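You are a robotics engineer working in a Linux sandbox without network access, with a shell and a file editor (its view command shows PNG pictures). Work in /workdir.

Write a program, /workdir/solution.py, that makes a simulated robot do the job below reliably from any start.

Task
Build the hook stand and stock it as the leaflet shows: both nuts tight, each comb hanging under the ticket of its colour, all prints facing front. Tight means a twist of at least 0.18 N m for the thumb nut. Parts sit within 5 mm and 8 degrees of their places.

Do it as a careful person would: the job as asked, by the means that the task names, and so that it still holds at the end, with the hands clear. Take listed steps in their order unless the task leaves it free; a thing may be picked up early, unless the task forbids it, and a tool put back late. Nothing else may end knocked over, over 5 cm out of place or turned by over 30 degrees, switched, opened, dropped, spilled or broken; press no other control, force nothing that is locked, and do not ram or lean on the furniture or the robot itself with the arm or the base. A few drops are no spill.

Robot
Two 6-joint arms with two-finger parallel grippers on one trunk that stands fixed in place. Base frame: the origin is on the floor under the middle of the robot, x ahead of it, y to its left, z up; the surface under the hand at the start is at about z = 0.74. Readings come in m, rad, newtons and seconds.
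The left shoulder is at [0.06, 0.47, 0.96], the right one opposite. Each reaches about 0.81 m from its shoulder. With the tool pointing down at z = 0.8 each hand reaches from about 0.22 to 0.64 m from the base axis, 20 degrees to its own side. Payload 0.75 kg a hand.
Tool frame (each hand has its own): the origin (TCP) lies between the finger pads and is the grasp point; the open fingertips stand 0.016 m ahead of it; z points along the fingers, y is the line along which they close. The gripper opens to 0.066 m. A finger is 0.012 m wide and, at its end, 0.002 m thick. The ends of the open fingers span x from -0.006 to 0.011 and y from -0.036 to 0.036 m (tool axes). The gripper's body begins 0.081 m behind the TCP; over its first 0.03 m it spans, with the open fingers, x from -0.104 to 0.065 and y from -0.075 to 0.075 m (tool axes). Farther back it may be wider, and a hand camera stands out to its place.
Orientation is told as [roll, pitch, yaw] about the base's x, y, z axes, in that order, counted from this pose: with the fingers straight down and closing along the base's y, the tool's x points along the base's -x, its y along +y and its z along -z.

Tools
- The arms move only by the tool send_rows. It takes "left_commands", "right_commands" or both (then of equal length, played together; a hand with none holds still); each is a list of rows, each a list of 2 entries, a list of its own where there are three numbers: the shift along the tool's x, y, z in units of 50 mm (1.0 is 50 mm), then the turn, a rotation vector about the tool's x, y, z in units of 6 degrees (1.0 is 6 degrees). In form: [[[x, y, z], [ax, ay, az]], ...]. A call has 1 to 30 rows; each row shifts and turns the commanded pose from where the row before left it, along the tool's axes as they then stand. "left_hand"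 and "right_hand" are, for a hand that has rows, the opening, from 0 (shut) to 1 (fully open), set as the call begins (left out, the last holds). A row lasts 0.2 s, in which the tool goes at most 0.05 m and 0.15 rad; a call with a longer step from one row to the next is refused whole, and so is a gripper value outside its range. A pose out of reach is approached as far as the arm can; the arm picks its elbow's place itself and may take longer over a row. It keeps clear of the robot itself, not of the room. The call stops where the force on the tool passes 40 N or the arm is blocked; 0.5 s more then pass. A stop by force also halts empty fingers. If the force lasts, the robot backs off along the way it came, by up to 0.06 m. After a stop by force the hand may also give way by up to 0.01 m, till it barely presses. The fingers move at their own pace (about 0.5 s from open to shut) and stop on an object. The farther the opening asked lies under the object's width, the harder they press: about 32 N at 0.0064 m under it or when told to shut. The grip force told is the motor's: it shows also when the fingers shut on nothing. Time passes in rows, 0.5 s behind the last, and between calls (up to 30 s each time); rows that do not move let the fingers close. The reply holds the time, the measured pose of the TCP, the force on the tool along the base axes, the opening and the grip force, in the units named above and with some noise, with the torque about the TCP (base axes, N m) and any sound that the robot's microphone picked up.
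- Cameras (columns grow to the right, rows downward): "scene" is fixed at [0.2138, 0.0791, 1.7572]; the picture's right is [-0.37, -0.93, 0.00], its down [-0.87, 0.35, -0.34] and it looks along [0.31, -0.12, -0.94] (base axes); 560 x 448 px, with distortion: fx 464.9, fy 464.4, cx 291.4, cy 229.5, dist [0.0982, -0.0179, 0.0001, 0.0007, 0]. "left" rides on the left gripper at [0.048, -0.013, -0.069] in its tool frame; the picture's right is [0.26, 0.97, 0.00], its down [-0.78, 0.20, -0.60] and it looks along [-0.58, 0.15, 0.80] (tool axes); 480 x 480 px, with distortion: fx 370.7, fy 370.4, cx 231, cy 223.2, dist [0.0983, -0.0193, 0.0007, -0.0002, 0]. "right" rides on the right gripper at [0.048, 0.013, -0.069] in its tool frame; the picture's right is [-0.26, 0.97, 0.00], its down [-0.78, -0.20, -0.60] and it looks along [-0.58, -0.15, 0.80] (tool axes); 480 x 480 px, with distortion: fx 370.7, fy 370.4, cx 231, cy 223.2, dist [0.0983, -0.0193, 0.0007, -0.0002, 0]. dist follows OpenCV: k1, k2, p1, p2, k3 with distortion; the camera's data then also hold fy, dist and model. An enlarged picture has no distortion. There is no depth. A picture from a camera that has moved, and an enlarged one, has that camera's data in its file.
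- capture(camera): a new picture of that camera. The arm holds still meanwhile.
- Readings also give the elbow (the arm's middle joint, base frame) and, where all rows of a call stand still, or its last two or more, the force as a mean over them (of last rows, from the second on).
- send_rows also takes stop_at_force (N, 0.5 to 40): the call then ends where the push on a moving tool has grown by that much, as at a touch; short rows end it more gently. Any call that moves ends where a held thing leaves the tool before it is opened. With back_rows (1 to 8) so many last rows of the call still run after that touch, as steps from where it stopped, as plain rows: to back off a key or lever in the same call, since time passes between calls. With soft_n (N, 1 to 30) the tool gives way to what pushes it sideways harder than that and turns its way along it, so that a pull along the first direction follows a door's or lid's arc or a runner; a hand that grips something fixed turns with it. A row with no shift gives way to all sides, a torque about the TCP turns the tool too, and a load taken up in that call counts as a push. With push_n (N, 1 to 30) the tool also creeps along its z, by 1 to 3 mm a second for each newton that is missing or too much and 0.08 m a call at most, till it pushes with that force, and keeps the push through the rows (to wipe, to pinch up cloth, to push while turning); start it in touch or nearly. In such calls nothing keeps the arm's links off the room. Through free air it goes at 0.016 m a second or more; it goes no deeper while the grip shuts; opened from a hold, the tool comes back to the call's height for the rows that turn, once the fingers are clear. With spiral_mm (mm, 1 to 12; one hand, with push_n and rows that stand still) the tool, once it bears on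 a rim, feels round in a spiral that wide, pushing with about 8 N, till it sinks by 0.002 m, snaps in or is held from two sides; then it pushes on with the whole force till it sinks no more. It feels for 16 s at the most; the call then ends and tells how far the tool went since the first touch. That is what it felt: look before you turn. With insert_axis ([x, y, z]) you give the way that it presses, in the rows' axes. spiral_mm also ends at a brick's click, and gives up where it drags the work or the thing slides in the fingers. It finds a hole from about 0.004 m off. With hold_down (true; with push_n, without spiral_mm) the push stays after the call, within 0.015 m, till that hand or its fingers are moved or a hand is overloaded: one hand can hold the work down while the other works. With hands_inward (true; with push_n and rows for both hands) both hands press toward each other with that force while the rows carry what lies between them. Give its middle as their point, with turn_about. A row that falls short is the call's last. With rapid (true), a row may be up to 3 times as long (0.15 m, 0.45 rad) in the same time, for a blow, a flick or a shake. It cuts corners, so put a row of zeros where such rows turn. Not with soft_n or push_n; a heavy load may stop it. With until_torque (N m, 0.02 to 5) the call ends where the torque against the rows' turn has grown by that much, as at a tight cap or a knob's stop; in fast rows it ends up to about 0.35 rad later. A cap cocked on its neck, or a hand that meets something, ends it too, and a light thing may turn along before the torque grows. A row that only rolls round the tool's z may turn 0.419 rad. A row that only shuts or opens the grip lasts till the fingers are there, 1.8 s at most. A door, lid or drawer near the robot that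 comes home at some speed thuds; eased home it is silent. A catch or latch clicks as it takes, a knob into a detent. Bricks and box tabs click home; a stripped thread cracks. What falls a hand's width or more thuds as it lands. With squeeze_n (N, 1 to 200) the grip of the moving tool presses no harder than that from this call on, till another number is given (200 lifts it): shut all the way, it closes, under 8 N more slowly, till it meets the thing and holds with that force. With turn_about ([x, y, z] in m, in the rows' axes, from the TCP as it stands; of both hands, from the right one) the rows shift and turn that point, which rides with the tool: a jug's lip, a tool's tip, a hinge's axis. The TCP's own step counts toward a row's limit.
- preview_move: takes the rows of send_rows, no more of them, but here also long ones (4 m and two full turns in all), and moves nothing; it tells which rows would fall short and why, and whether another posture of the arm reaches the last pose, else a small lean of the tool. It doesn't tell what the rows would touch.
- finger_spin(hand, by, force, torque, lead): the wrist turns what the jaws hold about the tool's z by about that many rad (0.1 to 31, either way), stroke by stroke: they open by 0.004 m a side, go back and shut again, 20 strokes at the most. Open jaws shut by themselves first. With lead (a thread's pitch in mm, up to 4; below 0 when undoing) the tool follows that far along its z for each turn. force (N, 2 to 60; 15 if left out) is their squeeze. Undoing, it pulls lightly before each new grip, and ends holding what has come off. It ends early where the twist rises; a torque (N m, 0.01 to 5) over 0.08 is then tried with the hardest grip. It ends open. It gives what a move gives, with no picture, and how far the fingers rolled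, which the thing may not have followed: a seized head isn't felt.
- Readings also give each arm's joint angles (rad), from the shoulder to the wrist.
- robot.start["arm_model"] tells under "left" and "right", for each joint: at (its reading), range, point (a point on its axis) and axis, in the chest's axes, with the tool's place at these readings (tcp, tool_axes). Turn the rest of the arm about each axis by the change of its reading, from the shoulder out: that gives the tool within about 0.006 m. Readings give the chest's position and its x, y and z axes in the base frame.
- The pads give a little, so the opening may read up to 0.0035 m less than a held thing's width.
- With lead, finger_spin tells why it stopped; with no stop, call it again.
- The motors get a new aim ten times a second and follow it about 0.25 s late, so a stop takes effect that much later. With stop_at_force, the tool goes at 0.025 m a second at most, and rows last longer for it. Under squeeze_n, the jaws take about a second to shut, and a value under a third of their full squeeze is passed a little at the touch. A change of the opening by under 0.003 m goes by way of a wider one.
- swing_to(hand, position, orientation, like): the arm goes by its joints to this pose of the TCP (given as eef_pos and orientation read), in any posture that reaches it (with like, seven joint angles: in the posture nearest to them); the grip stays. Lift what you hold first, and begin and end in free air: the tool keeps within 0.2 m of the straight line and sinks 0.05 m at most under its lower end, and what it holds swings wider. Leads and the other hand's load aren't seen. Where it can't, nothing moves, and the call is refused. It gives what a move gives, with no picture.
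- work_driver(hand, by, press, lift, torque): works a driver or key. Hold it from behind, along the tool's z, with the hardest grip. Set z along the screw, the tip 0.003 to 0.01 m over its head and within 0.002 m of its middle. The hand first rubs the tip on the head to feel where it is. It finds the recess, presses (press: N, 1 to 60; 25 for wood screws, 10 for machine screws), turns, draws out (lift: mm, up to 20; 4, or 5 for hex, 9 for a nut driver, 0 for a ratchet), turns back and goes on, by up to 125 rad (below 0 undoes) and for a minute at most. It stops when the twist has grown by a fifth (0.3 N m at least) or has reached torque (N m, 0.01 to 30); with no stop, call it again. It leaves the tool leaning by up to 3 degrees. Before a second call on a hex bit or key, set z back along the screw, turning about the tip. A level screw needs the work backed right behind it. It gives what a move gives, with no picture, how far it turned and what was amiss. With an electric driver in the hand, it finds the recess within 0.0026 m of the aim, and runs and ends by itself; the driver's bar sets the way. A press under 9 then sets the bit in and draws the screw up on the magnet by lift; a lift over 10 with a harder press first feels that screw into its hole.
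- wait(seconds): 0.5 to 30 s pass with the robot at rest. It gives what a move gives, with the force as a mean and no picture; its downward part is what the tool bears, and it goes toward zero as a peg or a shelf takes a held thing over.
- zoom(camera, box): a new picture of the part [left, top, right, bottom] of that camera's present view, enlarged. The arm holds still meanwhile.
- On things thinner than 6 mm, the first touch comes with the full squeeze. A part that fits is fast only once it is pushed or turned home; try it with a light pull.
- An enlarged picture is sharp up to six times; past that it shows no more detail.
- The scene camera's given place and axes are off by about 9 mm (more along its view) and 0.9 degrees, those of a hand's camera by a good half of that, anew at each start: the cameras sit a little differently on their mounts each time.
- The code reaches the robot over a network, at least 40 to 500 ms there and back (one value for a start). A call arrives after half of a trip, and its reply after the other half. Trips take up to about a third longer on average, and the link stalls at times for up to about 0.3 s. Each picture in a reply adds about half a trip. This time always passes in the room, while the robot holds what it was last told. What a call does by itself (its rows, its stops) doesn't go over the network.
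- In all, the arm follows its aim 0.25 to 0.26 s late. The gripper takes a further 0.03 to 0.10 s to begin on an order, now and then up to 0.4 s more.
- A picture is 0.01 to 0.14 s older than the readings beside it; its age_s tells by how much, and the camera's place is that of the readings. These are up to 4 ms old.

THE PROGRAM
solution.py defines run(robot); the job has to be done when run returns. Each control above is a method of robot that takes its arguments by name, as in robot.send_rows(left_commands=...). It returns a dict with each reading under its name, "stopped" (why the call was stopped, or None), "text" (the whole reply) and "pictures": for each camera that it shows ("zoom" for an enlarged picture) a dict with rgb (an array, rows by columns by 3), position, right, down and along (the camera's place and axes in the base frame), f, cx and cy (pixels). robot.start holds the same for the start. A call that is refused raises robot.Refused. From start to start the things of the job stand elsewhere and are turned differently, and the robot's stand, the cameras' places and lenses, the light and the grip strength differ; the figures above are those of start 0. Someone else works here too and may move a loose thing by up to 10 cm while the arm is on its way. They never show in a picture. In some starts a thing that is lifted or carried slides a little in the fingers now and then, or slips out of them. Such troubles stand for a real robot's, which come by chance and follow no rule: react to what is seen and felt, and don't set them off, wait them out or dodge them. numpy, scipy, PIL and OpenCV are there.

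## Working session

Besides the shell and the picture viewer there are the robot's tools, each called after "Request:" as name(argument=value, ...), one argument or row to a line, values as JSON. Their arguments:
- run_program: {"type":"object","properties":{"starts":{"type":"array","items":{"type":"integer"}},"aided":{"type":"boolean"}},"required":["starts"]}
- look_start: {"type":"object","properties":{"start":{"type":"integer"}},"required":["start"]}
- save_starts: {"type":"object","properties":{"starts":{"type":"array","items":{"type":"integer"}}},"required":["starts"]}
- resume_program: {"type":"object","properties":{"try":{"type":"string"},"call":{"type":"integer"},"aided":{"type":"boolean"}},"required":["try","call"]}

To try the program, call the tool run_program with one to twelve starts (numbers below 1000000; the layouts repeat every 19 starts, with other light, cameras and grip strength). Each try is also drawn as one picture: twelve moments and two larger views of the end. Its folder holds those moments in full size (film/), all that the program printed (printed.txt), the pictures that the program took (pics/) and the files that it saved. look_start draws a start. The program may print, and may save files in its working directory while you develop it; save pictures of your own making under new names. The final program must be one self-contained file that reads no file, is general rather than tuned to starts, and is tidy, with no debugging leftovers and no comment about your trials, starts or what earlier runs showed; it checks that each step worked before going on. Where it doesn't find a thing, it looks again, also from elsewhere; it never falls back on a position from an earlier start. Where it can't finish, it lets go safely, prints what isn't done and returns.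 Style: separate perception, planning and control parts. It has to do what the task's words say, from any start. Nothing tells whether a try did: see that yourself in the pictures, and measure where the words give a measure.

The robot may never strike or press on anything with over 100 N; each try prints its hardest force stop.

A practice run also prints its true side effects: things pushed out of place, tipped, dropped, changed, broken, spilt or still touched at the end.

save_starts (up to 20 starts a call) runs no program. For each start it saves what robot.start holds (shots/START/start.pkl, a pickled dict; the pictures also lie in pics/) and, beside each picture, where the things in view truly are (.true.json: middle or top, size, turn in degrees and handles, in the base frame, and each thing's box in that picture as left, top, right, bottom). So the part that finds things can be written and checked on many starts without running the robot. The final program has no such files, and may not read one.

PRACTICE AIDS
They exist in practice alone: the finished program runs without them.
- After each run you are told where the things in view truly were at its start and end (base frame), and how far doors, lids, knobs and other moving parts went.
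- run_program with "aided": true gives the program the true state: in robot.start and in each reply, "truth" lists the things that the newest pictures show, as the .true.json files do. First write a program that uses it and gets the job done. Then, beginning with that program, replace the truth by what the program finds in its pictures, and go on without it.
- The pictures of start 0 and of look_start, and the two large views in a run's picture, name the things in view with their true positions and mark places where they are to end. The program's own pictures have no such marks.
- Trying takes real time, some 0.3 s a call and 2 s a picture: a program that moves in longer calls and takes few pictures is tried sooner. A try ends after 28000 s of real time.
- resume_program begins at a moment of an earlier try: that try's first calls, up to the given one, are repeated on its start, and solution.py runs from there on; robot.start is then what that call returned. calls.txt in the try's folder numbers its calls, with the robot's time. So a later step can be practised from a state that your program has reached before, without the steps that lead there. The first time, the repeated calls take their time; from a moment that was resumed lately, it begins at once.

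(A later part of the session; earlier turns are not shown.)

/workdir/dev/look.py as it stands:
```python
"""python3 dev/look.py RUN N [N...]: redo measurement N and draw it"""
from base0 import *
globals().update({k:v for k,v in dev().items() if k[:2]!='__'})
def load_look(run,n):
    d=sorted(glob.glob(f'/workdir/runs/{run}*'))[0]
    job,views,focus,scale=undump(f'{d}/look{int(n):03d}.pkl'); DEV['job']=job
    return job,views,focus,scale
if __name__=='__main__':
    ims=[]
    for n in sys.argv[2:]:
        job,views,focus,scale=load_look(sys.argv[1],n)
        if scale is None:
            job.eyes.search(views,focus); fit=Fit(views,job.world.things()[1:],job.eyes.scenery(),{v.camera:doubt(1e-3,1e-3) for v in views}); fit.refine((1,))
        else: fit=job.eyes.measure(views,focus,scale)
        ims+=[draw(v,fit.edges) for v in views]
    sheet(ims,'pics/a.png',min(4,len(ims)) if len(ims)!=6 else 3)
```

View /workdir/pics/a.png

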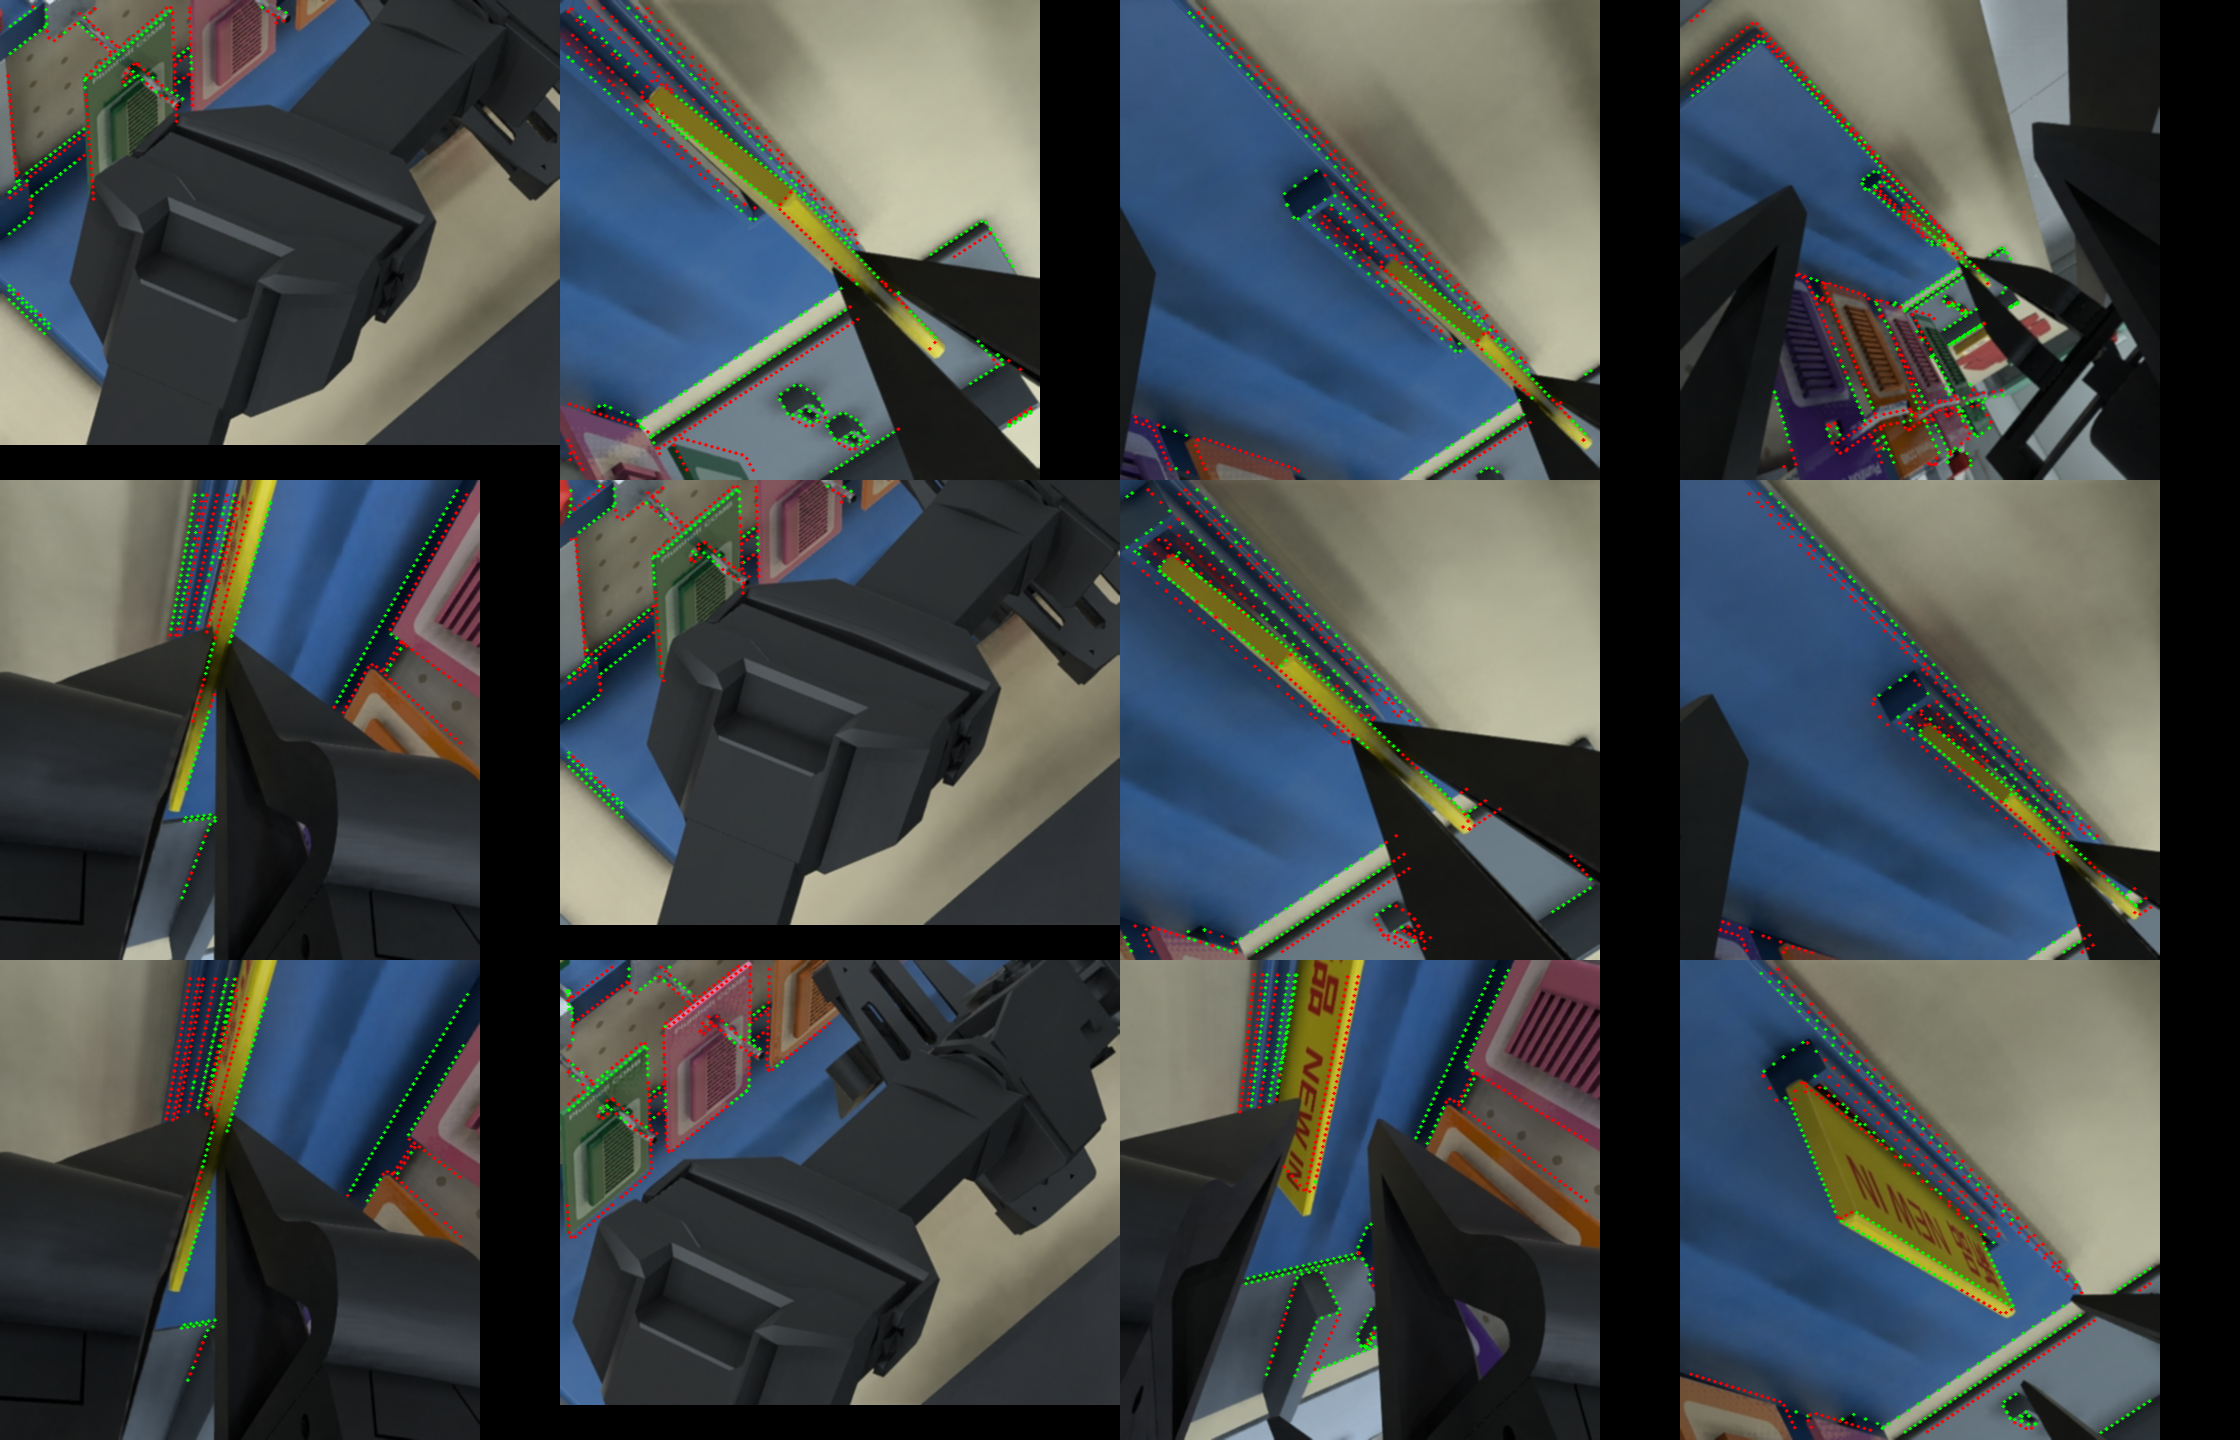

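```bash
cd /workdir && for d in runs/0[234]*; do if grep -q "sign:" $d/log.txt 2>/dev/null; then n=$(grep -n "move sign\|carry sign\|sign left\|sign right" $d/log.txt | head -1 | cut -d: -f1); echo "== $d $n"; if [ -n "$n" ]; then tail -n +$n $d/log.txt | grep "lookout\|watch:\|done;\|sign left\|sign right" | cut -c1-220 | head -8; fi; fi; done; cat src/c_vision.py | sed -n 150,400p
```

```text
== runs/028_start0 2
[1245 1869s 535r] CARRY sign left cost 2.36 width 4 open [22. 22.] from [380.6 271.4 746.    0.4   0. ] to [321.7  -0.1 757.2   0.6  14.6] depth 6 z [  0.  -0. -10.] [ 2.5  0.  -9.7] xz 0.0 strain 0.00 0.71
[1261 1895s 563r]   lookout [-130.  -225.   156.4] 0.9s
[1268 1900s 582r]   watch: s 32.0 off [4.9 0.8 4.7 7.6 0.9 2.4] turn 2.4 spread [2.  4.2 2.5 1.  1.4 0.9]
[1278 1910s 599r]   watch: s 10.8 off [ 1.2 -2.1 -0.1  0.9 -2.1 -0. ] turn 0.2 spread [1.8 3.4 2.5 1.2 1.8 0.8]
[1307 1941s 641r]  done; misfit [ 5.  10.5] True
== runs/031_start26 1530
[1316 2050s 2277r] CARRY sign left cost 0.54 width 4 open [22. 22.] from [317.2 274.9 746.    0.8   0. ] to [319.6   2.6 757.5  -0.4  17.5] depth 6 z [ -0.   0. -10.] [ 3.  -0.  -9.5] xz 0.0 strain 0.00 0.00
[1330 2078s 2296r]   lookout [  50.9 -289.    68.8] 1.0s
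[1339 2091s 2315r]   watch: s 33.3 off [ 0.8 -1.3 -1.   0.1 -1.3  1.5] turn 1.3 spread [1.1 2.5 2.2 1.4 1.7 0.7]
[1348 2101s 2327r]   watch: s 9.8 off [ 2.9 -0.5 -0.5  1.2 -0.4  0.8] turn 1.0 spread [1.5 2.6 5.  2.8 1.4 0.9]
[1366 2121s 2350r]  done; misfit [ 4.7 11.5] True
[1416 2245s 2479r]   lookout [ 57.7 168.4 323.1] 1.5s
[1421 2252s 2491r]   watch: s 59.5 off [-1.8  4.7 -1.3] turn 3.8 spread [1.4 2.2 2.9 4.  2.3 1.9]
[1428 2262s 2502r]   watch: s 43.0 off [-0.1 -1.6 -0.7] turn 1.0 spread [1.3 2.2 3.3 3.  2.8 2.1]
== runs/031_start27 1370
[1187 1785s 2085r] CARRY sign left cost 0.86 width 4 open [22. 22.] from [331.1 361.1 746.    0.6   0. ] to [316.7  63.9 756.9  -0.1  17.5] depth 6 z [  0.   0. -10.] [ 3.  -0.  -9.5] xz 0.0 strain 0.06 0.00
[1202 1819s 2109r]   lookout [ -45.2 -255.9  156.4] 0.9s
[1209 1823s 2122r]   watch: s 37.0 off [ 0.9 -3.1  1.8  3.3 -3.1  0.3] turn 1.4 spread [0.7 2.9 1.6 0.9 1.  0.4]
[1219 1834s 2138r]   watch: s 11.5 off [ 1.4 -1.5 -0.1  1.  -1.5  0.1] turn 0.4 spread [0.9 2.3 3.1 2.  1.1 0.6]
[1244 1861s 2163r]  done; misfit [ 6.2 17.1] True
== runs/031_start31 1448
[1295 1900s 2126r] CARRY sign left cost 0.70 width 4 open [22. 22.] from [375.2 336.2 746.    0.2   0. ] to [318.2  36.1 756.8   0.3  17.4] depth 6 z [ -0.   0. -10.] [ 3.   0.  -9.5] xz 0.0 strain 0.00 0.00
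[1311 1930s 2145r]   lookout [  50.9 -289.    68.8] 0.9s
[1319 1942s 2161r]   watch: s 33.3 off [ 0.7 -1.7  0.4  0.9 -1.7  0.7] turn 0.2 spread [1.2 1.7 3.9 2.3 1.6 0.7]
[1328 1951s 2173r]   watch: s 10.5 off [-0.   1.7  1.9  1.2  1.7 -2. ] turn 2.1 spread [1.2 2.6 4.3 2.5 1.7 0.7]
[1346 1969s 2195r]  done; misfit [ 4.5 11.8] True
== runs/035_start22 1576
[1396 2190s 2218r] CARRY sign left cost 3.19 width 4 open [22. 22.] from [388.9 160.  746.   -0.5   0. ] to [324.9 -99.  756.9  -1.   17.4] depth 6 z [ -0.  -0. -10.] [ 3.  -0.1 -9.5] xz 0.0 strain 0.00 0.95
[1413 2222s 2241r]   lookout [-129.9 -225.   156.4] 3.3s
[1420 2230s 2255r]   watch: s 29.5 off [-2.6  2.2 -0.6 -2.4  2.2 -2.3] turn 1.3 spread [1.1 2.1 1.8 1.1 1.3 0.7]
[1430 2241s 2269r]   watch: s 11.3 off [-1.1 -1.8  0.1 -1.4 -1.8 -0.2] turn 0.8 spread [0.9 2.  2.1 1.3 1.4 0.6]
[1443 2257s 2290r]  done; misfit [ 5.6 14.3] True
[1479 2333s 2369r]   lookout [-331.3   -0.3  156. ] 3.7s
[1485 2344s 2383r]   watch: s 57.8 off [-0.1 -0.7 -4.5] turn 2.5 spread [1.5 1.6 1.6 4.1 2.3 3.1]
[1492 2353s 2396r]   watch: s 41.5 off [0.  0.1 0.3] turn 1.4 spread [3.7 1.3 1.3 4.9 2.6 3.6]
== runs/035_start28 1243
[1092 1811s 1832r] CARRY sign left cost 1.13 width 4 open [22. 22.] from [287.2 335.7 746.    0.1   0. ] to [318.3  35.7 757.4  -0.2  17.4] depth 6 z [  0.   0. -10.] [ 3.  -0.  -9.5] xz 0.0 strain 0.21 0.00
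[1106 1839s 1849r]   lookout [ -45.1 -255.9  156.4] 1.4s
[1115 1848s 1862r]   watch: s 31.3 off [ 1.  -2.7  0.9  1.9 -2.7  0.5] turn 1.0 spread [ 2.5 13.2  7.   4.3  1.2  1.3]
[1125 1859s 1875r]   watch: s 5.0 off [ 2.9  3.5 -0.5  2.3  3.5  0.6] turn 0.7 spread [ 2.8 15.2  7.5  5.4  1.5  1.6]
[1146 1883s 1902r]  done; misfit [11.9  5.6] False
[1191 2010s 2011r] CARRY sign right cost 3.43 width 4 open [22. 22.] from [316.8  35.4 756.4  -0.1  15.6] to [318.2  35.9 757.   -0.3  17.1] depth 6 z [ 2.6 -1.8 -9.5] [ 2.9 -1.7 -9.4] xz 0.2 strain 0.27 0.25
[1205 2032s 2028r]   lookout [-45.1 255.9 156.4] 2.5s
[1211 2039s 2039r]   watch: s 37.0 off [2.2 1.8 6.8 4.7 1.8 5. ] turn 1.5 spread [1.2 2.5 2.4 2.9 1.3 0.9]
== runs/044_start109 1500
[1330 2208s 2318r] CARRY sign left cost 1.18 width 4 open [22. 22.] from [314.7 397.7 746.    0.9   0. ] to [318.1 100.7 757.2   0.9  17.3] depth 6 z [ -0.   0. -10.] [ 3.   0.  -9.5] xz 0.0 strain 0.08 0.00
[1344 2237s 2339r]   lookout [-129.9 -225.   156.4] 2.6s
[1352 2248s 2356r]   watch: s 33.8 off [ 1.3 -2.1  1.8  2.1 -2.1 -0.1] turn 1.4 spread [1.4 1.8 2.2 1.1 1.1 0.7]
[1362 2261s 2370r]   watch: s 7.8 off [1.9 3.3 0.  1.6 3.3 0.1] turn 0.3 spread [1.5 2.2 2.7 1.4 1.4 0.8]
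[1388 2288s 2398r]  done; misfit [ 6.4 17.1] True
== runs/045_start112 1273
[1153 1735s 1775r] CARRY sign left cost 0.68 width 4 open [22. 22.] from [362.4 282.3 746.   -1.2   0. ] to [323.2  -1.7 757.2  -1.4  17.6] depth 6 z [  0.   0. -10.] [ 3.  -0.1 -9.5] xz 0.0 strain 0.00 0.00
[1169 1764s 1797r]   lookout [-129.9 -225.   156.4] 4.1s
[1177 1776s 1813r]   watch: s 34.5 off [-1.2 -2.1  0.9 -0.4 -2.1 -1.5] turn 1.5 spread [1.4 1.7 2.2 1.2 1.2 0.8]
[1187 1786s 1827r]   watch: s 6.5 off [ 2.9  5.2  0.4  3.3  5.2 -0.5] turn 0.9 spread [1.9 4.5 3.3 1.4 1.6 0.9]
[1209 1807s 1852r]  done; misfit [ 7.2 21.1] True
== runs/045_start120 1357
[1243 1786s 1827r] CARRY sign left cost 0.76 width 4 open [22. 22.] from [283.8 264.5 746.   -0.2   0. ] to [319.8  -0.8 757.6   0.1  17.3] depth 6 z [  0.  -0. -10.] [ 3.  -0.  -9.5] xz -0.0 strain 0.05 0.00
[1257 1813s 1849r]   lookout [  50.9 -289.    68.8] 1.9s
[1266 1826s 1865r]   watch: s 34.5 off [-0.6 -4.1 -0.3 -0.9 -4.1 -0.5] turn 0.5 spread [1.2 4.9 1.5 0.9 1.7 0.7]
[1275 1836s 1877r]   watch: s 9.3 off [ 0.9 -1.9  0.   0.5 -1.9 -0.2] turn 0.2 spread [1.  5.1 2.1 1.4 1.9 0.7]
[1296 1855s 1900r]  done; misfit [ 6.8 21.2] True
== runs/045_start137 1309
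[1169 1822s 1794r] CARRY sign left cost 0.75 width 4 open [22. 22.] from [293.5 316.2 746.   -0.1   0. ] to [320.   16.7 757.2  -0.2  17.4] depth 6 z [  0.   0. -10.] [ 3.  -0.  -9.5] xz 0.0 strain 0.16 0.00
[1183 1848s 1811r]   lookout [ -45.2 -255.9  156.4] 1.6s
[1190 1859s 1826r]   watch: s 30.5 off [ 0.5  1.5 -0.3  0.3  1.5  0.4] turn 0.6 spread [ 2.6 12.   7.6  4.4  1.6  1.3]
[1199 1869s 1838r]   watch: s 7.8 off [-1.4  4.8  0.9 -0.9  4.9 -1. ] turn 1.2 spread [3.1 7.7 8.5 3.5 1.8 1.3]
[1248 1918s 1891r]  done; misfit [ 9.2 23.7] False
        which = np.repeat(np.arange(len(edge)), count)
        share = (np.arange(len(which)) - np.repeat(np.cumsum(count) - count, count) + 0.5) / count[which]
        share = share * a[which, 2] / (share * a[which, 2] + (1 - share) * b[which, 2])
        return edge[which], first[which] + share * (last - first)[which]

    def __len__(self):
        return len(self.points)

    def scan(self, reach):
        """How much the picture looks like the expected edge, at each pixel across it (0 to 1)."""
        self.reach = reach = int(np.ceil(reach)) + 1
        steps = np.arange(-reach - 1, reach + 2.0)
        line = self.pixels[:, None] + steps[:, None] * self.across[:, None]
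        profile = sum(self.view.sample(line + k * self.along[:, None]) for k in (-1.5, 0, 1.5)) / 3
        change = profile[:, 2:] - profile[:, :-2]
        match = np.einsum("nsk,nk->ns", change, self.contrast)
        agreement = np.maximum(match, 0) / (np.linalg.norm(change, axis=2) + 1e-3)
        rise = np.maximum(match, 0) * self.view.inside(line[:, 1:-1], 1)
        level = (profile[:, 2:] + profile[:, :-2]).mean(2) + 30
        relative = rise * agreement / level / np.minimum(0.05 + 0.25 * self.strength, 0.16)[:, None]
        self.response = relative ** 2 / (relative ** 2 + 0.6)
        before, middle, after = rise[:, :-2], rise[:, 1:-1], rise[:, 2:]
        peaks = np.where((middle > before) & (middle >= after), self.response[:, 1:-1], 0)
        best = np.argsort(-peaks, axis=1)[:, :self.CANDIDATES]
        before, middle, after = (np.take_along_axis(side, best, 1) for side in (before, middle, after))
        self.weights = np.take_along_axis(peaks, best, 1)
        self.offsets = best + 1 - reach + np.clip((after - before) / (4 * middle - 2 * (before + after) + 1e-6), -1, 1)

    def moved(self):
        """How far across its edge each point lies now from where the picture was scanned."""
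        return ((self.view.project(apply(self.thing.world, self.points)) - self.pixels) * self.across).sum(1)

    def gradient(self, frame, pivot):
        """Pixels across the edges for each unit of a twist of this frame, in the axes of its pivot."""
        sign = (frame in self.thing.chain()) - (frame in self.view.camera.chain())
        if not sign:
            return None
        T, points = self.view.camera.world, apply(self.thing.world, self.points)
        seen = (points - T[:3, 3]) @ T[:3, :3]
        flat = seen[:, :2] / seen[:, 2:]
        pull = np.column_stack([self.across, -(self.across * flat).sum(1)]) @ T[:3, :3].T
        pull *= sign * self.view.focal[0] * self.view.stretch(flat) / seen[:, 2:]
        axes = frame.world @ pivot
        return np.hstack([pull @ axes[:3, :3], cross(points - axes[:3, 3], pull) @ axes[:3, :3]])

    def matches(self, moved, tolerance):
        """For each point: the pixels to its likeliest edge in the picture, and the trust in that."""
        errors = self.offsets - moved[:, None]
        trust = self.weights / (1 + (errors / np.reshape(tolerance, (-1, 1))) ** 2) ** 2
        best = trust.argmax(1)[:, None]
        return np.take_along_axis(errors, best, 1)[:, 0], np.take_along_axis(trust, best, 1)[:, 0]


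Doubt = namedtuple("Doubt", "sizes pivot")


def doubt(shift_mm, turn_deg, pivot=np.eye(4)):
    """Standard deviations of a frame's place, along and about the axes of a pivot that is fixed in it."""
    return Doubt(np.concatenate([np.broadcast_to(shift_mm, 3) * MM, np.broadcast_to(turn_deg, 3) * DEG]), pivot)


class Fit:
    """Moves the free frames, each within its doubt, till the edges of the things lie on those in the views.

    Edges whose place in a view hangs on one of the pending frames are left out.
    """

    def __init__(self, views, subjects, scenery, free, pending=(), limit=250):
        self.views, self.subjects, self.scenery, self.limit = views, subjects, scenery, limit
        self.frames, self.pending = list(free), set(pending)
        self.doubts = np.concatenate([unsure.sizes for unsure in free.values()])
        self.pivots = [unsure.pivot for unsure in free.values()]
        self.priors = self.state()
        self.edges, self.normal, self.seen = [], np.eye(len(self.doubts)), {}

    def state(self):
        return [frame.local.copy() for frame in self.frames]

    def restore(self, state):
        for frame, local in zip(self.frames, state):
            frame.local = local.copy()

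    def sample(self):
        self.edges = []
        for view in self.views:
            things = [thing for thing in self.subjects if self.matters(view, thing)]
            if things:
                caster = Caster(view.camera.world, [thing for thing in self.scenery if self.in_sight(view, thing)])
                self.edges += [Edges(view, thing, caster, 6, self.limit) for thing in things]
        self.edges = [edges for edges in self.edges if len(edges) >= 3]
        return bool(self.edges)

    def matters(self, view, thing):
        between = set(thing.chain()) ^ set(view.camera.chain())
        return not between & self.pending and not between.isdisjoint(self.frames) and self.in_sight(view, thing)

    @staticmethod
    def in_sight(view, thing):
        corners = apply(inv(view.camera.world) @ thing.world, thing.shape.bounds)
        low, high = view.field
        flat, depth = corners[:, :2], corners[:, 2:]
        return (depth > 0).any() and (flat > low * depth).any(0).all() and (flat < high * depth).any(0).all()

    def jacobian(self, edges):
        """Pixels across the edges for each standard deviation of each free frame."""
        result = np.zeros((len(edges), len(self.doubts)))
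        for i, (frame, pivot) in enumerate(zip(self.frames, self.pivots)):
            gradient = edges.gradient(frame, pivot)
            if gradient is not None:
                result[:, 6 * i:6 * i + 6] = gradient
        return result * self.doubts

    def step(self, change):
        for frame, pivot, twist in zip(self.frames, self.pivots, (change * self.doubts).reshape(-1, 6)):
            frame.local = trued(frame.local @ pivot @ pose(twist[:3], rot(twist[3:])) @ inv(pivot))

    def drift(self):
        moves = [inv(prior @ pivot) @ frame.local @ pivot
                 for prior, frame, pivot in zip(self.priors, self.frames, self.pivots)]
        return np.concatenate([twist_between(np.eye(4), move) for move in moves]) / self.doubts

    def search(self, keep):
        """The best few changes from a coarse search, two principal directions at a time."""
        jacobian = np.vstack([self.jacobian(edges) for edges in self.edges])
        power, axes = np.linalg.eigh(jacobian.T @ jacobian / len(jacobian))
        sizes, axes = np.sqrt(np.maximum(power[::-1], 1e-12)), axes[:, ::-1]
        reach = int(min(3.0 * np.percentile(np.linalg.norm(jacobian, axis=1), 85) + 4, 200))
        for edges in self.edges:
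            edges.scan(reach)
        thin = slice(None, None, 1 + len(jacobian) // 350)
        response = np.vstack([edges.response for edges in self.edges])[thin].astype(np.float32)
        effect = (jacobian @ axes)[thin].astype(np.float32)
        rows = np.arange(len(response)) * (response.shape[1] + 2)
        beam = np.zeros((1, len(sizes)))
        for first in range(0, 6, 2):
            if sizes[first] < 1.0:
                break
            slack = max(1.2, 0.6 * np.linalg.norm(sizes[first + 2:]), sizes[first] / 12)
            table = cv2.dilate(response, np.ones((1, 2 * int(slack) + 1), np.uint8))
            table = cv2.GaussianBlur(table, (0, 1), slack / 2)
            table = np.pad(table - 0.6 * table.mean(1, keepdims=True), ((0, 0), (1, 1)))
            counts = [int(min(3 * sizes[k] / slack, 30)) for k in (first, first + 1)]
            grid = np.array(list(itertools.product(*(np.linspace(-3, 3, 2 * n + 1) * (n > 0) for n in counts))))
            trials = np.repeat(beam, len(grid), 0)
            trials[:, first:first + 2] = np.tile(grid, (len(beam), 1))
            columns = trials[:, :first + 2].astype(np.float32) @ effect[:, :first + 2].T + reach + 2.5
            scores = table.ravel()[rows + np.clip(columns, 0, table.shape[1] - 1).astype(np.int32)].mean(1)
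            scores -= 0.004 * (trials ** 2).sum(1)
            beam = []
            while len(beam) < keep + 2 and scores.max() > -9:
                beam.append(trials[scores.argmax()])
                scores[np.linalg.norm((trials - beam[-1]) * sizes, axis=1) < 2 * slack] = -99
            beam = np.array(beam)
        return beam[:keep] @ axes.T

    def refine(self, tolerances):
        """Gauss-Newton steps with ever stricter matches; gives the share of edge points that were found."""
        if not self.sample():
            return 0.0
        for edges in self.edges:
            edges.scan(2 * tolerances[0] + 2)
        jacobians = [self.jacobian(edges) for edges in self.edges]
        for tolerance in tolerances:
            self.normal, pull = np.eye(len(self.doubts)), -self.drift()
            for edges, jacobian in zip(self.edges, jacobians):
                errors, trust = edges.matches(edges.moved(), np.hypot(tolerance, 0.2 * MM * edges.scale))
                weighted = jacobian.T * trust / (edges.variance + (tolerance / 3) ** 2)
                self.normal += weighted @ jacobian
                pull += weighted @ errors
            self.step(np.linalg.solve(self.normal, pull))
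        return self.support()

    def solve(self, tries=3):
        """Refines the best changes of the search and keeps the best; hiding edges from view earns nothing."""
        if not self.sample():
            return self
        start, count, results = self.state(), self.count(), []
        for change in self.search(tries):
            self.restore(start)
            self.step(change)
            support = self.refine((5, 4, 3, 2, 1.5)) * min(self.count() / count, 1) ** 0.5
            results.append((support - 0.003 * (self.drift() ** 2).sum(), self.state()))
            if support > 0.75:
                break
        self.restore(max(results, key=lambda result: result[0])[1])
        self.refine((2.5, 1.5, 1.2, 1.0))
        return self

    def chosen(self, thing, view):
        return [edges for edges in self.edges if thing in (None, edges.thing) and view in (None, edges.view)]

    def support(self, thing=None, view=None):
        """Share of the edge points (of one thing, in one view) that lie on a fitting edge in the pictures."""
        trust = [edges.matches(edges.moved(), np.hypot(2.5, 0.5 * MM * edges.scale))[1]
                 for edges in self.chosen(thing, view)]
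        return float(np.minimum(np.concatenate(trust) * 1.4, 1).mean()) if trust else 0.0

    def count(self, thing=None, view=None):
        return sum(map(len, self.chosen(thing, view)))

    def foresee(self):
        """What these views would tell if their edges showed as they should."""
        self.sample()
        information = np.zeros_like(self.normal)
        for edges in self.edges:
            jacobian = self.jacobian(edges)
            information += (jacobian.T * np.minimum(edges.strength, 0.6) / (edges.variance + 1)) @ jacobian
        return information

    def spread(self, thing, other, point):
        """Standard deviations of the place of a point of one thing against another (base axes)."""
        effect = np.zeros((6, len(self.doubts)))
        for i, (frame, pivot) in enumerate(zip(self.frames, self.pivots)):
            T = frame.world @ pivot
            block = np.kron(np.eye(2), T[:3, :3])
            block[:3, 3:] = cross(T[:3, :3].T, apply(thing.world, point) - T[:3, 3]).T
            effect[:, 6 * i:6 * i + 6] = block * ((frame in thing.chain()) - (frame in other.chain()))
        effect *= self.doubts
        return np.sqrt(np.diag(effect @ np.linalg.solve(self.normal, effect.T)))


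def fit_in_turn(views, subjects, scenery, free, order):
    """Finds some of the free frames one after the other, and then fits them all together."""
    together = Fit(views, subjects, scenery, free)
    for i, frame in enumerate(order):
        Fit(views, subjects, scenery, {frame: free[frame]}, order[i + 1:]).solve()
    together.refine((3, 2, 1.5, 1.2, 1.0))
    return together


# ======================================================================================
# Perception: finding a thing by its colour and outline
# ======================================================================================

def tones(rgb):
    """Colours as a complex number whose angle is the hue and whose size is the depth of the colour."""
    red, green, blue = np.moveaxis(np.log(np.asarray(rgb, np.float32) + 12), -1, 0)
    return (red - green) / 2 ** 0.5 + 1j * (red + green - 2 * blue) / 6 ** 0.5


def colour_gain(view, scenery):
    """What the picture's channels must be multiplied by to show the known things in their own colours."""
    grid = np.stack(np.meshgrid(*(np.linspace(3, size - 4, 30) for size in view.size)), -1)
    _, expected = Caster(view.camera.world, scenery).cast(view.flats(grid.reshape(-1, 2)))
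    known = (expected.mean(1) > 70) & (expected != ROOM_GREY).any(1)
    seen = view.sample(grid).reshape(-1, 3)[known] + 1
    return np.median(expected[known] / seen, 0) if known.sum() > 20 else np.ones(3)


def likeness(rgb, colour):
    """From -1 to 1: whether each pixel has this colour rather than another of the kit or the table."""
```

```bash
cd /workdir && grep -n "CARRY\|TROUBLE\|route\|done;" runs/045_start34/log.txt | cut -c1-260 | head -60; ls runs/045_start34/*.pkl | grep state | head -50; cat /tmp/n5.py; cat dev/hooks.py | head -150
```

```text
28:[31 97s 132r]  route hook None 10.6s
31:[39 97s 155r]  route hook None 10.3s
32:[39 97s 160r] CARRY nut left cost 5.42 width 28 open [45.5 45.5] from [400.7 -13.4 740.  131.7   0. ] to [327.2 221.5 740.    0.3   0. ] depth 0 z [ 2.3 -2.6 -9.4] [-3.4 -0.  -9.4] xz -0.3 strain 0.20 0.05
51:[66 157s 193r]  done; misfit [1.8 7.5] False
53:[66 157s 199r]  route hook None 5.5s
57:[76 172s 218r]  route hook None 5.3s
58:[76 172s 223r] CARRY nut right cost 4.08 width 28 open [45.5 45.5] from [ 377.6 -145.8  740.   102.2    0. ] to [ 330.1 -273.4  740.     0.3    0. ] depth 0 z [ -0.   0. -10.] [ -0.   0. -10.] xz 0.0 strain 0.00 0.08
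77:[103 218s 256r]  done; misfit [3.6 0.6] False
79:[103 218s 261r]  route hook None 4.7s
83:[112 230s 278r]  route hook None 5.1s
84:[112 230s 291r] CARRY hook right cost 4.50 width 27 open [36.8 44.8] from [ 445.4 -486.8  753.6   53.    88.9] to [ 334.9 -341.5  754.    90.3   90. ] depth 0 z [-1.2  0.9 -9.9] [-1.7 -0.  -9.8] xz 0.2 strain 0.00 0.00
112:[140 273s 318r]  done; misfit [2.6 0.9] True
114:[140 273s 323r]  route hook None 4.6s
118:[149 282s 338r]  route hook None 4.9s
119:[149 282s 340r] CARRY bar right cost 6.45 width 20 open [37.8 37.8] from [453.  -56.3 740.1  -0.5   0. ] to [ 506.4 -500.4  740.    90.3    0. ] depth 0 z [ 0.   1.7 -9.8] [-1.7 -0.  -9.8] xz 0.2 strain 0.28 0.00
150:[182 325s 372r]  done; misfit [1.8 0.2] True
152:[182 325s 377r]  route hook None 5.1s
156:[191 336s 393r]  route hook None 5.1s
215:[240 397s 458r]  route hook None 9.3s
216:[240 397s 460r]  route upright 3.95 1.4s
217:[240 397s 461r]  route upright 3.84 1.4s
218:[240 397s 461r] CARRY upright left cost 3.84 width 20 open [38. 38.] from [648.  263.4 746.    0.3   0. ] to [425.  121.9 754.  -90.5   0.1] depth 30 z [ 5.   0.  -8.7] [-0.  -5.  -8.7] xz 0.5 strain 0.10 0.00
263:[281 464s 513r]  done; misfit [0.5 0.3] True
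265:[281 464s 515r]  route upright 3.98 1.3s
266:[281 464s 515r]  route upright 1.0 0.1s
267:[281 464s 515r] CARRY upright right cost 2.50 width 20 open [38. 38.] from [425.1 121.9 753.5  -0.8   0.3] to [ 421.6 -178.   754.7   -0.6    0.3] depth 30 z [ 0.1  8.6 -5. ] [ 0.1  8.6 -5. ] xz 0.9 strain 0.18 0.12
321:[325 511s 561r]  done; misfit [0.5 0.5] True
323:[325 511s 561r]  route upright 0.46 0.0s
324:[325 511s 561r] CARRY upright left cost 0.46 width 20 open [38. 38.] from [648.3 203.4 746.    0.3   0. ] to [425.2 122.1 754.3 -90.7   0.3] depth 30 z [ 6.4  0.  -7.7] [-0.1 -6.4 -7.7] xz 0.6 strain 0.08 0.00
339:[339 534s 575r] TROUBLE Trouble('the left arm was stopped: stopped in row 14 (left hand): the force on the tool passed its limit at 40 N (the readings are from after the stop); the commanded pose is now the measured one') ['travel:2345', 'go:2342', 'follow
345:[341 537s 578r] TROUBLE Trouble('the left arm was stopped: stopped in row 4 (left hand): the force on the tool passed its limit at 40 N (the readings are from after the stop); the commanded pose is now the measured one') ['park:2353', 'go:2342', 'follow:22
353:[353 548s 593r]  route upright 0.5 0.0s
354:[353 548s 593r] CARRY upright left cost 0.50 width 20 open [38. 38.] from [648.  203.9 745.8   0.2   0.1] to [425.3 122.2 754.5 -90.6   0.3] depth 30 z [ 6.4  0.  -7.6] [-0.  -6.4 -7.7] xz -0.6 strain 0.12 0.00
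400:[394 597s 636r]  done; misfit [0.8 0.5] True
402:[394 597s 636r]  route panel 0.78 0.3s
403:[394 597s 636r] CARRY panel left cost 0.78 width 3 open [21. 21.] from [512.6 337.6 746.   90.3   0. ] to [423.4 -28.  754.3  -0.5   0.3] depth 18 z [ 5.   0.  -8.7] [ 0.  -5.  -8.7] xz -0.5 strain 0.39 0.27
410:[401 607s 643r] TROUBLE Moved('the panel lies otherwise than thought') ['carry:2656', 'pick:2423', 'grip:2378', 'approach:2367']
413:[403 610s 645r]  route panel 0.51 0.1s
414:[403 610s 645r] CARRY panel left cost 0.51 width 3 open [21. 21.] from [512.6 337.2 746.   90.5   6.4] to [423.4 -28.  754.3  -0.5   0.3] depth 18 z [ 4.2  0.7 -9. ] [ 0.  -5.  -8.7] xz -0.4 strain 0.00 0.26
451:[432 662s 696r] TROUBLE Trouble('something is in the way of the left hand') ['insert:2538', 'line_up:2483', 'glide:2477', 'creep:2293']
500:[480 712s 754r]  route panel 1.95 0.1s
501:[480 712s 754r] CARRY panel left cost 1.95 width 3 open [21. 21.] from [512.4 337.1 746.   89.    0.6] to [423.8 -27.7 754.2  -0.6   0.5] depth 18 z [ 3.4 -0.1 -9.4] [ 0.  -3.4 -9.4] xz 0.3 strain 0.30 0.60
568:[538 789s 827r]  done; misfit [1.8 1.4] True
570:[538 789s 827r]  route bar 1.13 0.1s
571:[538 789s 827r] CARRY bar right cost 1.13 width 20 open [37.8 37.8] from [ 508.2 -501.4  740.    90.3    0.2] to [422.  -28.2 888.5  -0.6   0.5] depth 31 z [-3.5 -0.  -9.4] [ 0.1  3.4 -9.4] xz 0.3 strain 0.22 0.00
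626:[593 862s 905r]  done; misfit [0.8 1.1] True
628:[593 862s 905r]  route nut 0.84 0.2s
629:[593 862s 917r]  route nut 10.22 11.9s
630:[593 862s 917r] CARRY nut left cost 0.84 width 28 open [45.5 45.5] from [325.7 221.4 740.1   6.1   0. ] to [425.2 121.6 908.5 -90.2   0.2] depth 11 z [  0.  -0. -10.] [ -0.   0. -10.] xz 0.0 strain 0.00 0.13
772:[746 1109s 1101r]  done; misfit [0. 0.] True
774:[746 1109s 1101r]  route nut 0.53 0.2s
775:[746 1109s 1101r] CARRY nut right cost 0.53 width 28 open [45.5 45.5] from [ 329.3 -269.8  740.1   -2.3    0. ] to [ 421.6 -177.3  908.7  -90.4    0.4] depth 11 z [  0.   0. -10.] [ -0.   -0.1 -10. ] xz 0.0 strain 0.07 0.00
848:[827 1269s 1227r]  done; misfit [0. 0.] True
850:[827 1269s 1227r]  route hook 2.6 0.3s
851:[827 1269s 1227r]  route hook 1.38 0.3s
852:[827 1269s 1228r]  route hook 1.36 0.3s
853:[827 1269s 1246r]  route hook None 15.7s
854:[827 1269s 1246r] CARRY hook right cost 1.36 width 27 open [44.8 44.8] from [ 466.4 -379.7  786.1    0.3    0. ] to [423.6  74.2 908.9  -0.6   0.9] depth 12 z [-0.   6.4 -7.7] [-0.1  6.4 -7.7] xz -0.6 strain 0.00 0.29
893:[864 1342s 1325r]  done; misfit [1.6 0.6] True
895:[864 1342s 1325r]  route hook 0.63 0.1s
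runs/045_start34/state0012.pkl
runs/045_start34/state0022.pkl
runs/045_start34/state0031.pkl
runs/045_start34/state0039.pkl
runs/045_start34/state0066.pkl
runs/045_start34/state0076.pkl
runs/045_start34/state0103.pkl
runs/045_start34/state0112.pkl
runs/045_start34/state0140.pkl
runs/045_start34/state0149.pkl
runs/045_start34/state0182.pkl
runs/045_start34/state0191.pkl
runs/045_start34/state0240.pkl
runs/045_start34/state0281.pkl
runs/045_start34/state0325.pkl
runs/045_start34/state0353.pkl
runs/045_start34/state0394.pkl
runs/045_start34/state0470.pkl
runs/045_start34/state0480.pkl
runs/045_start34/state0538.pkl
runs/045_start34/state0593.pkl
runs/045_start34/state0746.pkl
runs/045_start34/state0827.pkl
runs/045_start34/state0864.pkl
runs/045_start34/state0905.pkl
runs/045_start34/state0945.pkl
runs/045_start34/state0952.pkl
runs/045_start34/state0957.pkl
import sys,re,time; sys.path.insert(0,'/workdir/dev')
from look import *
job=undump('/workdir/runs/044_start137/state0438.pkl'); DEV['job']=job
W,P=job.world,job.planner
kind,place,parts=next(job.open_places()); part=list(parts)[0]
print(len(P.grasps(part).poses), brief(W.base.world), brief(W.table.world))
rng=np.random.default_rng(0)
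for x,y in [(268,44.6),(283,40),(283,150),(283,-120),(240,200),(230,0),(300,215),(380,215),(420,210),(478,0),(478,120),(500,-100),(540,60),(420,-180),(340,-182)]:
    T=at(x,y,740,rng.uniform(0,360)); T[2,3]=W.ground(T[:3,3]); W.lay(part,T); t=time.time()
    m=P.route(part,[place]); print((x,y),m and (m.arm.side,round(m.cost,2),brief(m.place.pose())),f'{time.time()-t:.1f}s')


# ---------------------------------------------------------------- development only
import pickle, time, io, os, traceback
np.set_printoptions(precision=1, suppress=True, linewidth=220)
U = np.array([1e3, 1e3, 1e3, 57.3, 57.3, 57.3])
DEV = dict(calls=0, looks=0, truth={}, t=0.0, t0=time.time(), job=None, save=True)


class _P(pickle.Pickler):
    def persistent_id(self, o):
        if isinstance(o, type) and globals().get(o.__name__) is o and o.__module__ == Frame.__module__: return ("class", o.__name__)
        if isinstance(o, Shape):
            for k, v in SHAPES.items():
                if v is o: return ("shape", k)
        if isinstance(o, Spy): return ("robot", 0)
        if o is DEV["job"].mishaps: return ("dict", 1)
        if isinstance(o, np.ndarray) and o.ndim == 3 and o.shape[0] > 300 and o.shape[1] > 300 and o.dtype == np.float32:
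            return ("image", DEV.setdefault("images", {}).get(id(o)))
        if o is DEV["job"].planner.grasp_sets: return ("dict", 0)


def dump(name, what):
    with open(name, "wb") as f: _P(f).dump(what)


def undump(name, robot=None):
    class _U(pickle.Unpickler):
        def persistent_load(self, p):
            k, v = p
            if k == "image" and name.startswith("/tmp/dry"): return None
            if k == "image":
                import glob
                files = sorted((f for f in glob.glob(os.path.dirname(name) + "/pics/*.png") if "/000_" not in f), key=lambda f: int(os.path.basename(f).split("_")[0]))
                first = min(int(m.split("_")[0]) for m in [os.path.basename(f) for f in files]) if files else 0
                calls = open(os.path.dirname(name) + "/calls.txt").read().splitlines() if os.path.exists(os.path.dirname(name) + "/calls.txt") else []
                import re
                log = open(os.path.dirname(name) + "/log.txt").read(); c0 = int(re.match(r"\[(\d+)", log).group(1))
                if c0 > 10 and any(l.split()[0] == str(c0) and l.split()[-1] in ("zoom", "capture") for l in calls): files = files[1:]
                f = v and int(v.split("_")[0]) < len(files) and files[int(v.split("_")[0])]
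                if not f or not os.path.exists(f): return None
                return cv2.GaussianBlur(cv2.imread(f)[..., ::-1].astype(np.float32), (0, 0), 0.8)
            return {"class": lambda: globals()[v], "shape": lambda: SHAPES[v], "robot": lambda: robot, "dict": dict}[k]()
    r = _U(open(name, "rb")).load()
    for a in (r[0] if isinstance(r, tuple) else r).arms:
        if "lead" in a.__dict__: del a.__dict__["lead"]; a.sense, a.lag_variance = np.zeros(6), 1e-4
    return r


class Spy:
    Refused = None
    def __init__(self, robot):
        self.robot, self.start, self.Refused = robot, robot.start, robot.Refused
        self.note(robot.start)
    def note(self, r):
        DEV["t"] = r.get("time_s", DEV["t"])
        if r.get("truth"):
            DEV["truth"] = r["truth"]; things = r["truth"]["things"] if isinstance(r["truth"], dict) else r["truth"]
            old = DEV.setdefault("old", [])
            for t in things:
                if "centre" not in t: continue
                same = [o for o in old if o["name"] == t["name"]]
                d = [np.linalg.norm(np.subtract(o["centre"], t["centre"])) for o in same]
                if d and min(d) < 0.0016: continue
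                if d and min(d) < 0.02: old.remove(same[int(np.argmin(d))])
                if DEV["calls"] > DEV.get("first", 0): say("  truth", t["name"], np.array(t["centre"]) * 1e3, t.get("yaw"), t.get("tilt"), f"moved {min(d) * 1e3:.0f}" if d else "")
                old.append(t)
    def __getattr__(self, name):
        def call(**kw):
            r = getattr(self.robot, name)(**kw)
            DEV["calls"] += 1; self.note(r)
            if r.get("pictures"):
                DEV["pics"] = DEV.get("pics", -1) + 1
                DEV["last_pic"] = f"{DEV['pics']:03d}_{next(iter(r['pictures']))}.png"
            if r.get("stopped") and "torque grew" not in r["stopped"]: say("STOPPED", name, r["stopped"])
            for line in r["text"].splitlines():
                if "sound" in line.lower() or "heard" in line.lower() or "microphone" in line.lower(): say("SOUND", line)
            if name in ("finger_spin",) or "push_n" in kw: say(name, {k: v for k, v in kw.items() if "commands" not in k}, "|".join(l for l in r["text"].splitlines() if not l.startswith(("left_", "right_", "chest", "time_s"))))
            return r
        return call


def say(*a):
    print(f"[{DEV['calls']} {DEV['t']:.0f}s {time.time() - DEV['t0']:.0f}r]", *a, flush=True)


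def wrap_(cls, name):
    def deco(f):
        old = getattr(cls, name)
        setattr(cls, name, lambda self, *a, **k: f(old, self, *a, **k))
    return deco


def brief(T): return np.r_[T[:3, 3] * 1e3, yaw_of(T) / DEG, tilt_of(T) / DEG]


@wrap_(Eyes, "take")
def _(old, self, arm, reply):
    v = old(self, arm, reply); v.name = DEV.get("last_pic"); DEV.setdefault("images", {})[id(v.image)] = v.name
    return v


@wrap_(Eyes, "measure")
def _(old, self, views, focus=(), scale=1.0):
    DEV["looks"] += 1; n = DEV["looks"]; t = time.process_time()
    if DEV["save"]: dump(f"look{n:03d}.pkl", (DEV["job"], views, focus, scale))
    frames = [a.hand for a in self.arms] + [p for p in dict.fromkeys([*focus, self.world.base]) if p.parent]
    before = [f.local for f in frames]
    fit = old(self, views, focus, scale); DEV["fit"] = fit
    moves = [f"{f.name} {twist_between(b, f.local) * U}" for f, b in zip(frames, before) if np.abs(b - f.local).max() > 2e-4]
    say(f" look{n} x{scale}", " ".join(f"{getattr(v, 'name', '')[:-4]}:{fit.support(view=v):.2f}/{fit.count(view=v)}" for v in views),
        "|", " ".join(f"{p.name}:{fit.seen[p]:.2f}/{fit.count(p)}" for p in focus), "|", "; ".join(moves), f"{time.process_time() - t:.1f}s")
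    return fit


@wrap_(Eyes, "search")
def _(old, self, views, part, *a):
    t = time.process_time(); DEV["looks"] += 1
    if DEV["save"]: dump(f"look{DEV['looks']:03d}.pkl", (DEV["job"], views, part, None))
    r = old(self, views, part, *a); say(f" search{DEV['looks']}", part.name, round(r, 2), r and brief(part.world), f"{time.process_time() - t:.1f}s"); return r


@wrap_(Hands, "carry")
def _(old, self, m):
    H, P = m.part.world @ m.grasp, m.place.pose() @ m.grasp
    say("CARRY", m.part.name, m.arm.side, f"cost {m.cost:.2f} width {m.width * 1e3:.0f} open {np.array(m.openings) * 1e3} from", brief(m.part.world), "to", brief(m.place.pose()),
        "depth", round(m.place.depth * 1e3), "z", H[:3, 2] * 10, P[:3, 2] * 10, "xz", H[2, 0].round(1), f"strain {m.arm.strain(H):.2f} {m.arm.strain(P):.2f}")
    old(self, m)
    say(" done; misfit", np.array(m.place.misfit(m.part)) * [1e3, 57.3], m.part.seated)


@wrap_(Arm, "step_to")
def _(old, self, T, point=PINCH, *a):
    r = old(self, T, point, *a); p = self.held; place = DEV.get("place")
    extra = f"s {place.progress(p) * 1e3:.1f} off {Hands.offsets(p, place).ravel() * 1e3}" if p and place and p.kind != "base" else ""
    say("   step err", (apply(self.hand.world, point) - apply(T, point)) * 1e3, f"{gap_between(T, self.hand.world)[1] / DEG:.1f}d", "lag", self.lag * 1e3, "F", np.array(self.reply[self.side + "_ft_force"]), extra)
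    return r


@wrap_(Arm, "roll")
def _(old, self, goal, *a, **k):
    j = self.joints[5]; r = old(self, goal, *a, **k); say(f"  roll {j:.2f} -> {self.joints[5]:.2f} of {goal:.2f}", k, r, self.reply[self.side + "_wrist_torque"][2]); return r


@wrap_(Arm, "set_width")
def _(old, self, w, **k):
    old(self, w, **k); say(f"  width {w * 1e3:.1f} -> {self.width * 1e3:.1f} force {self.reply[self.side + '_gripper_force']}")


for _n in ("insert", "set_down"):
```

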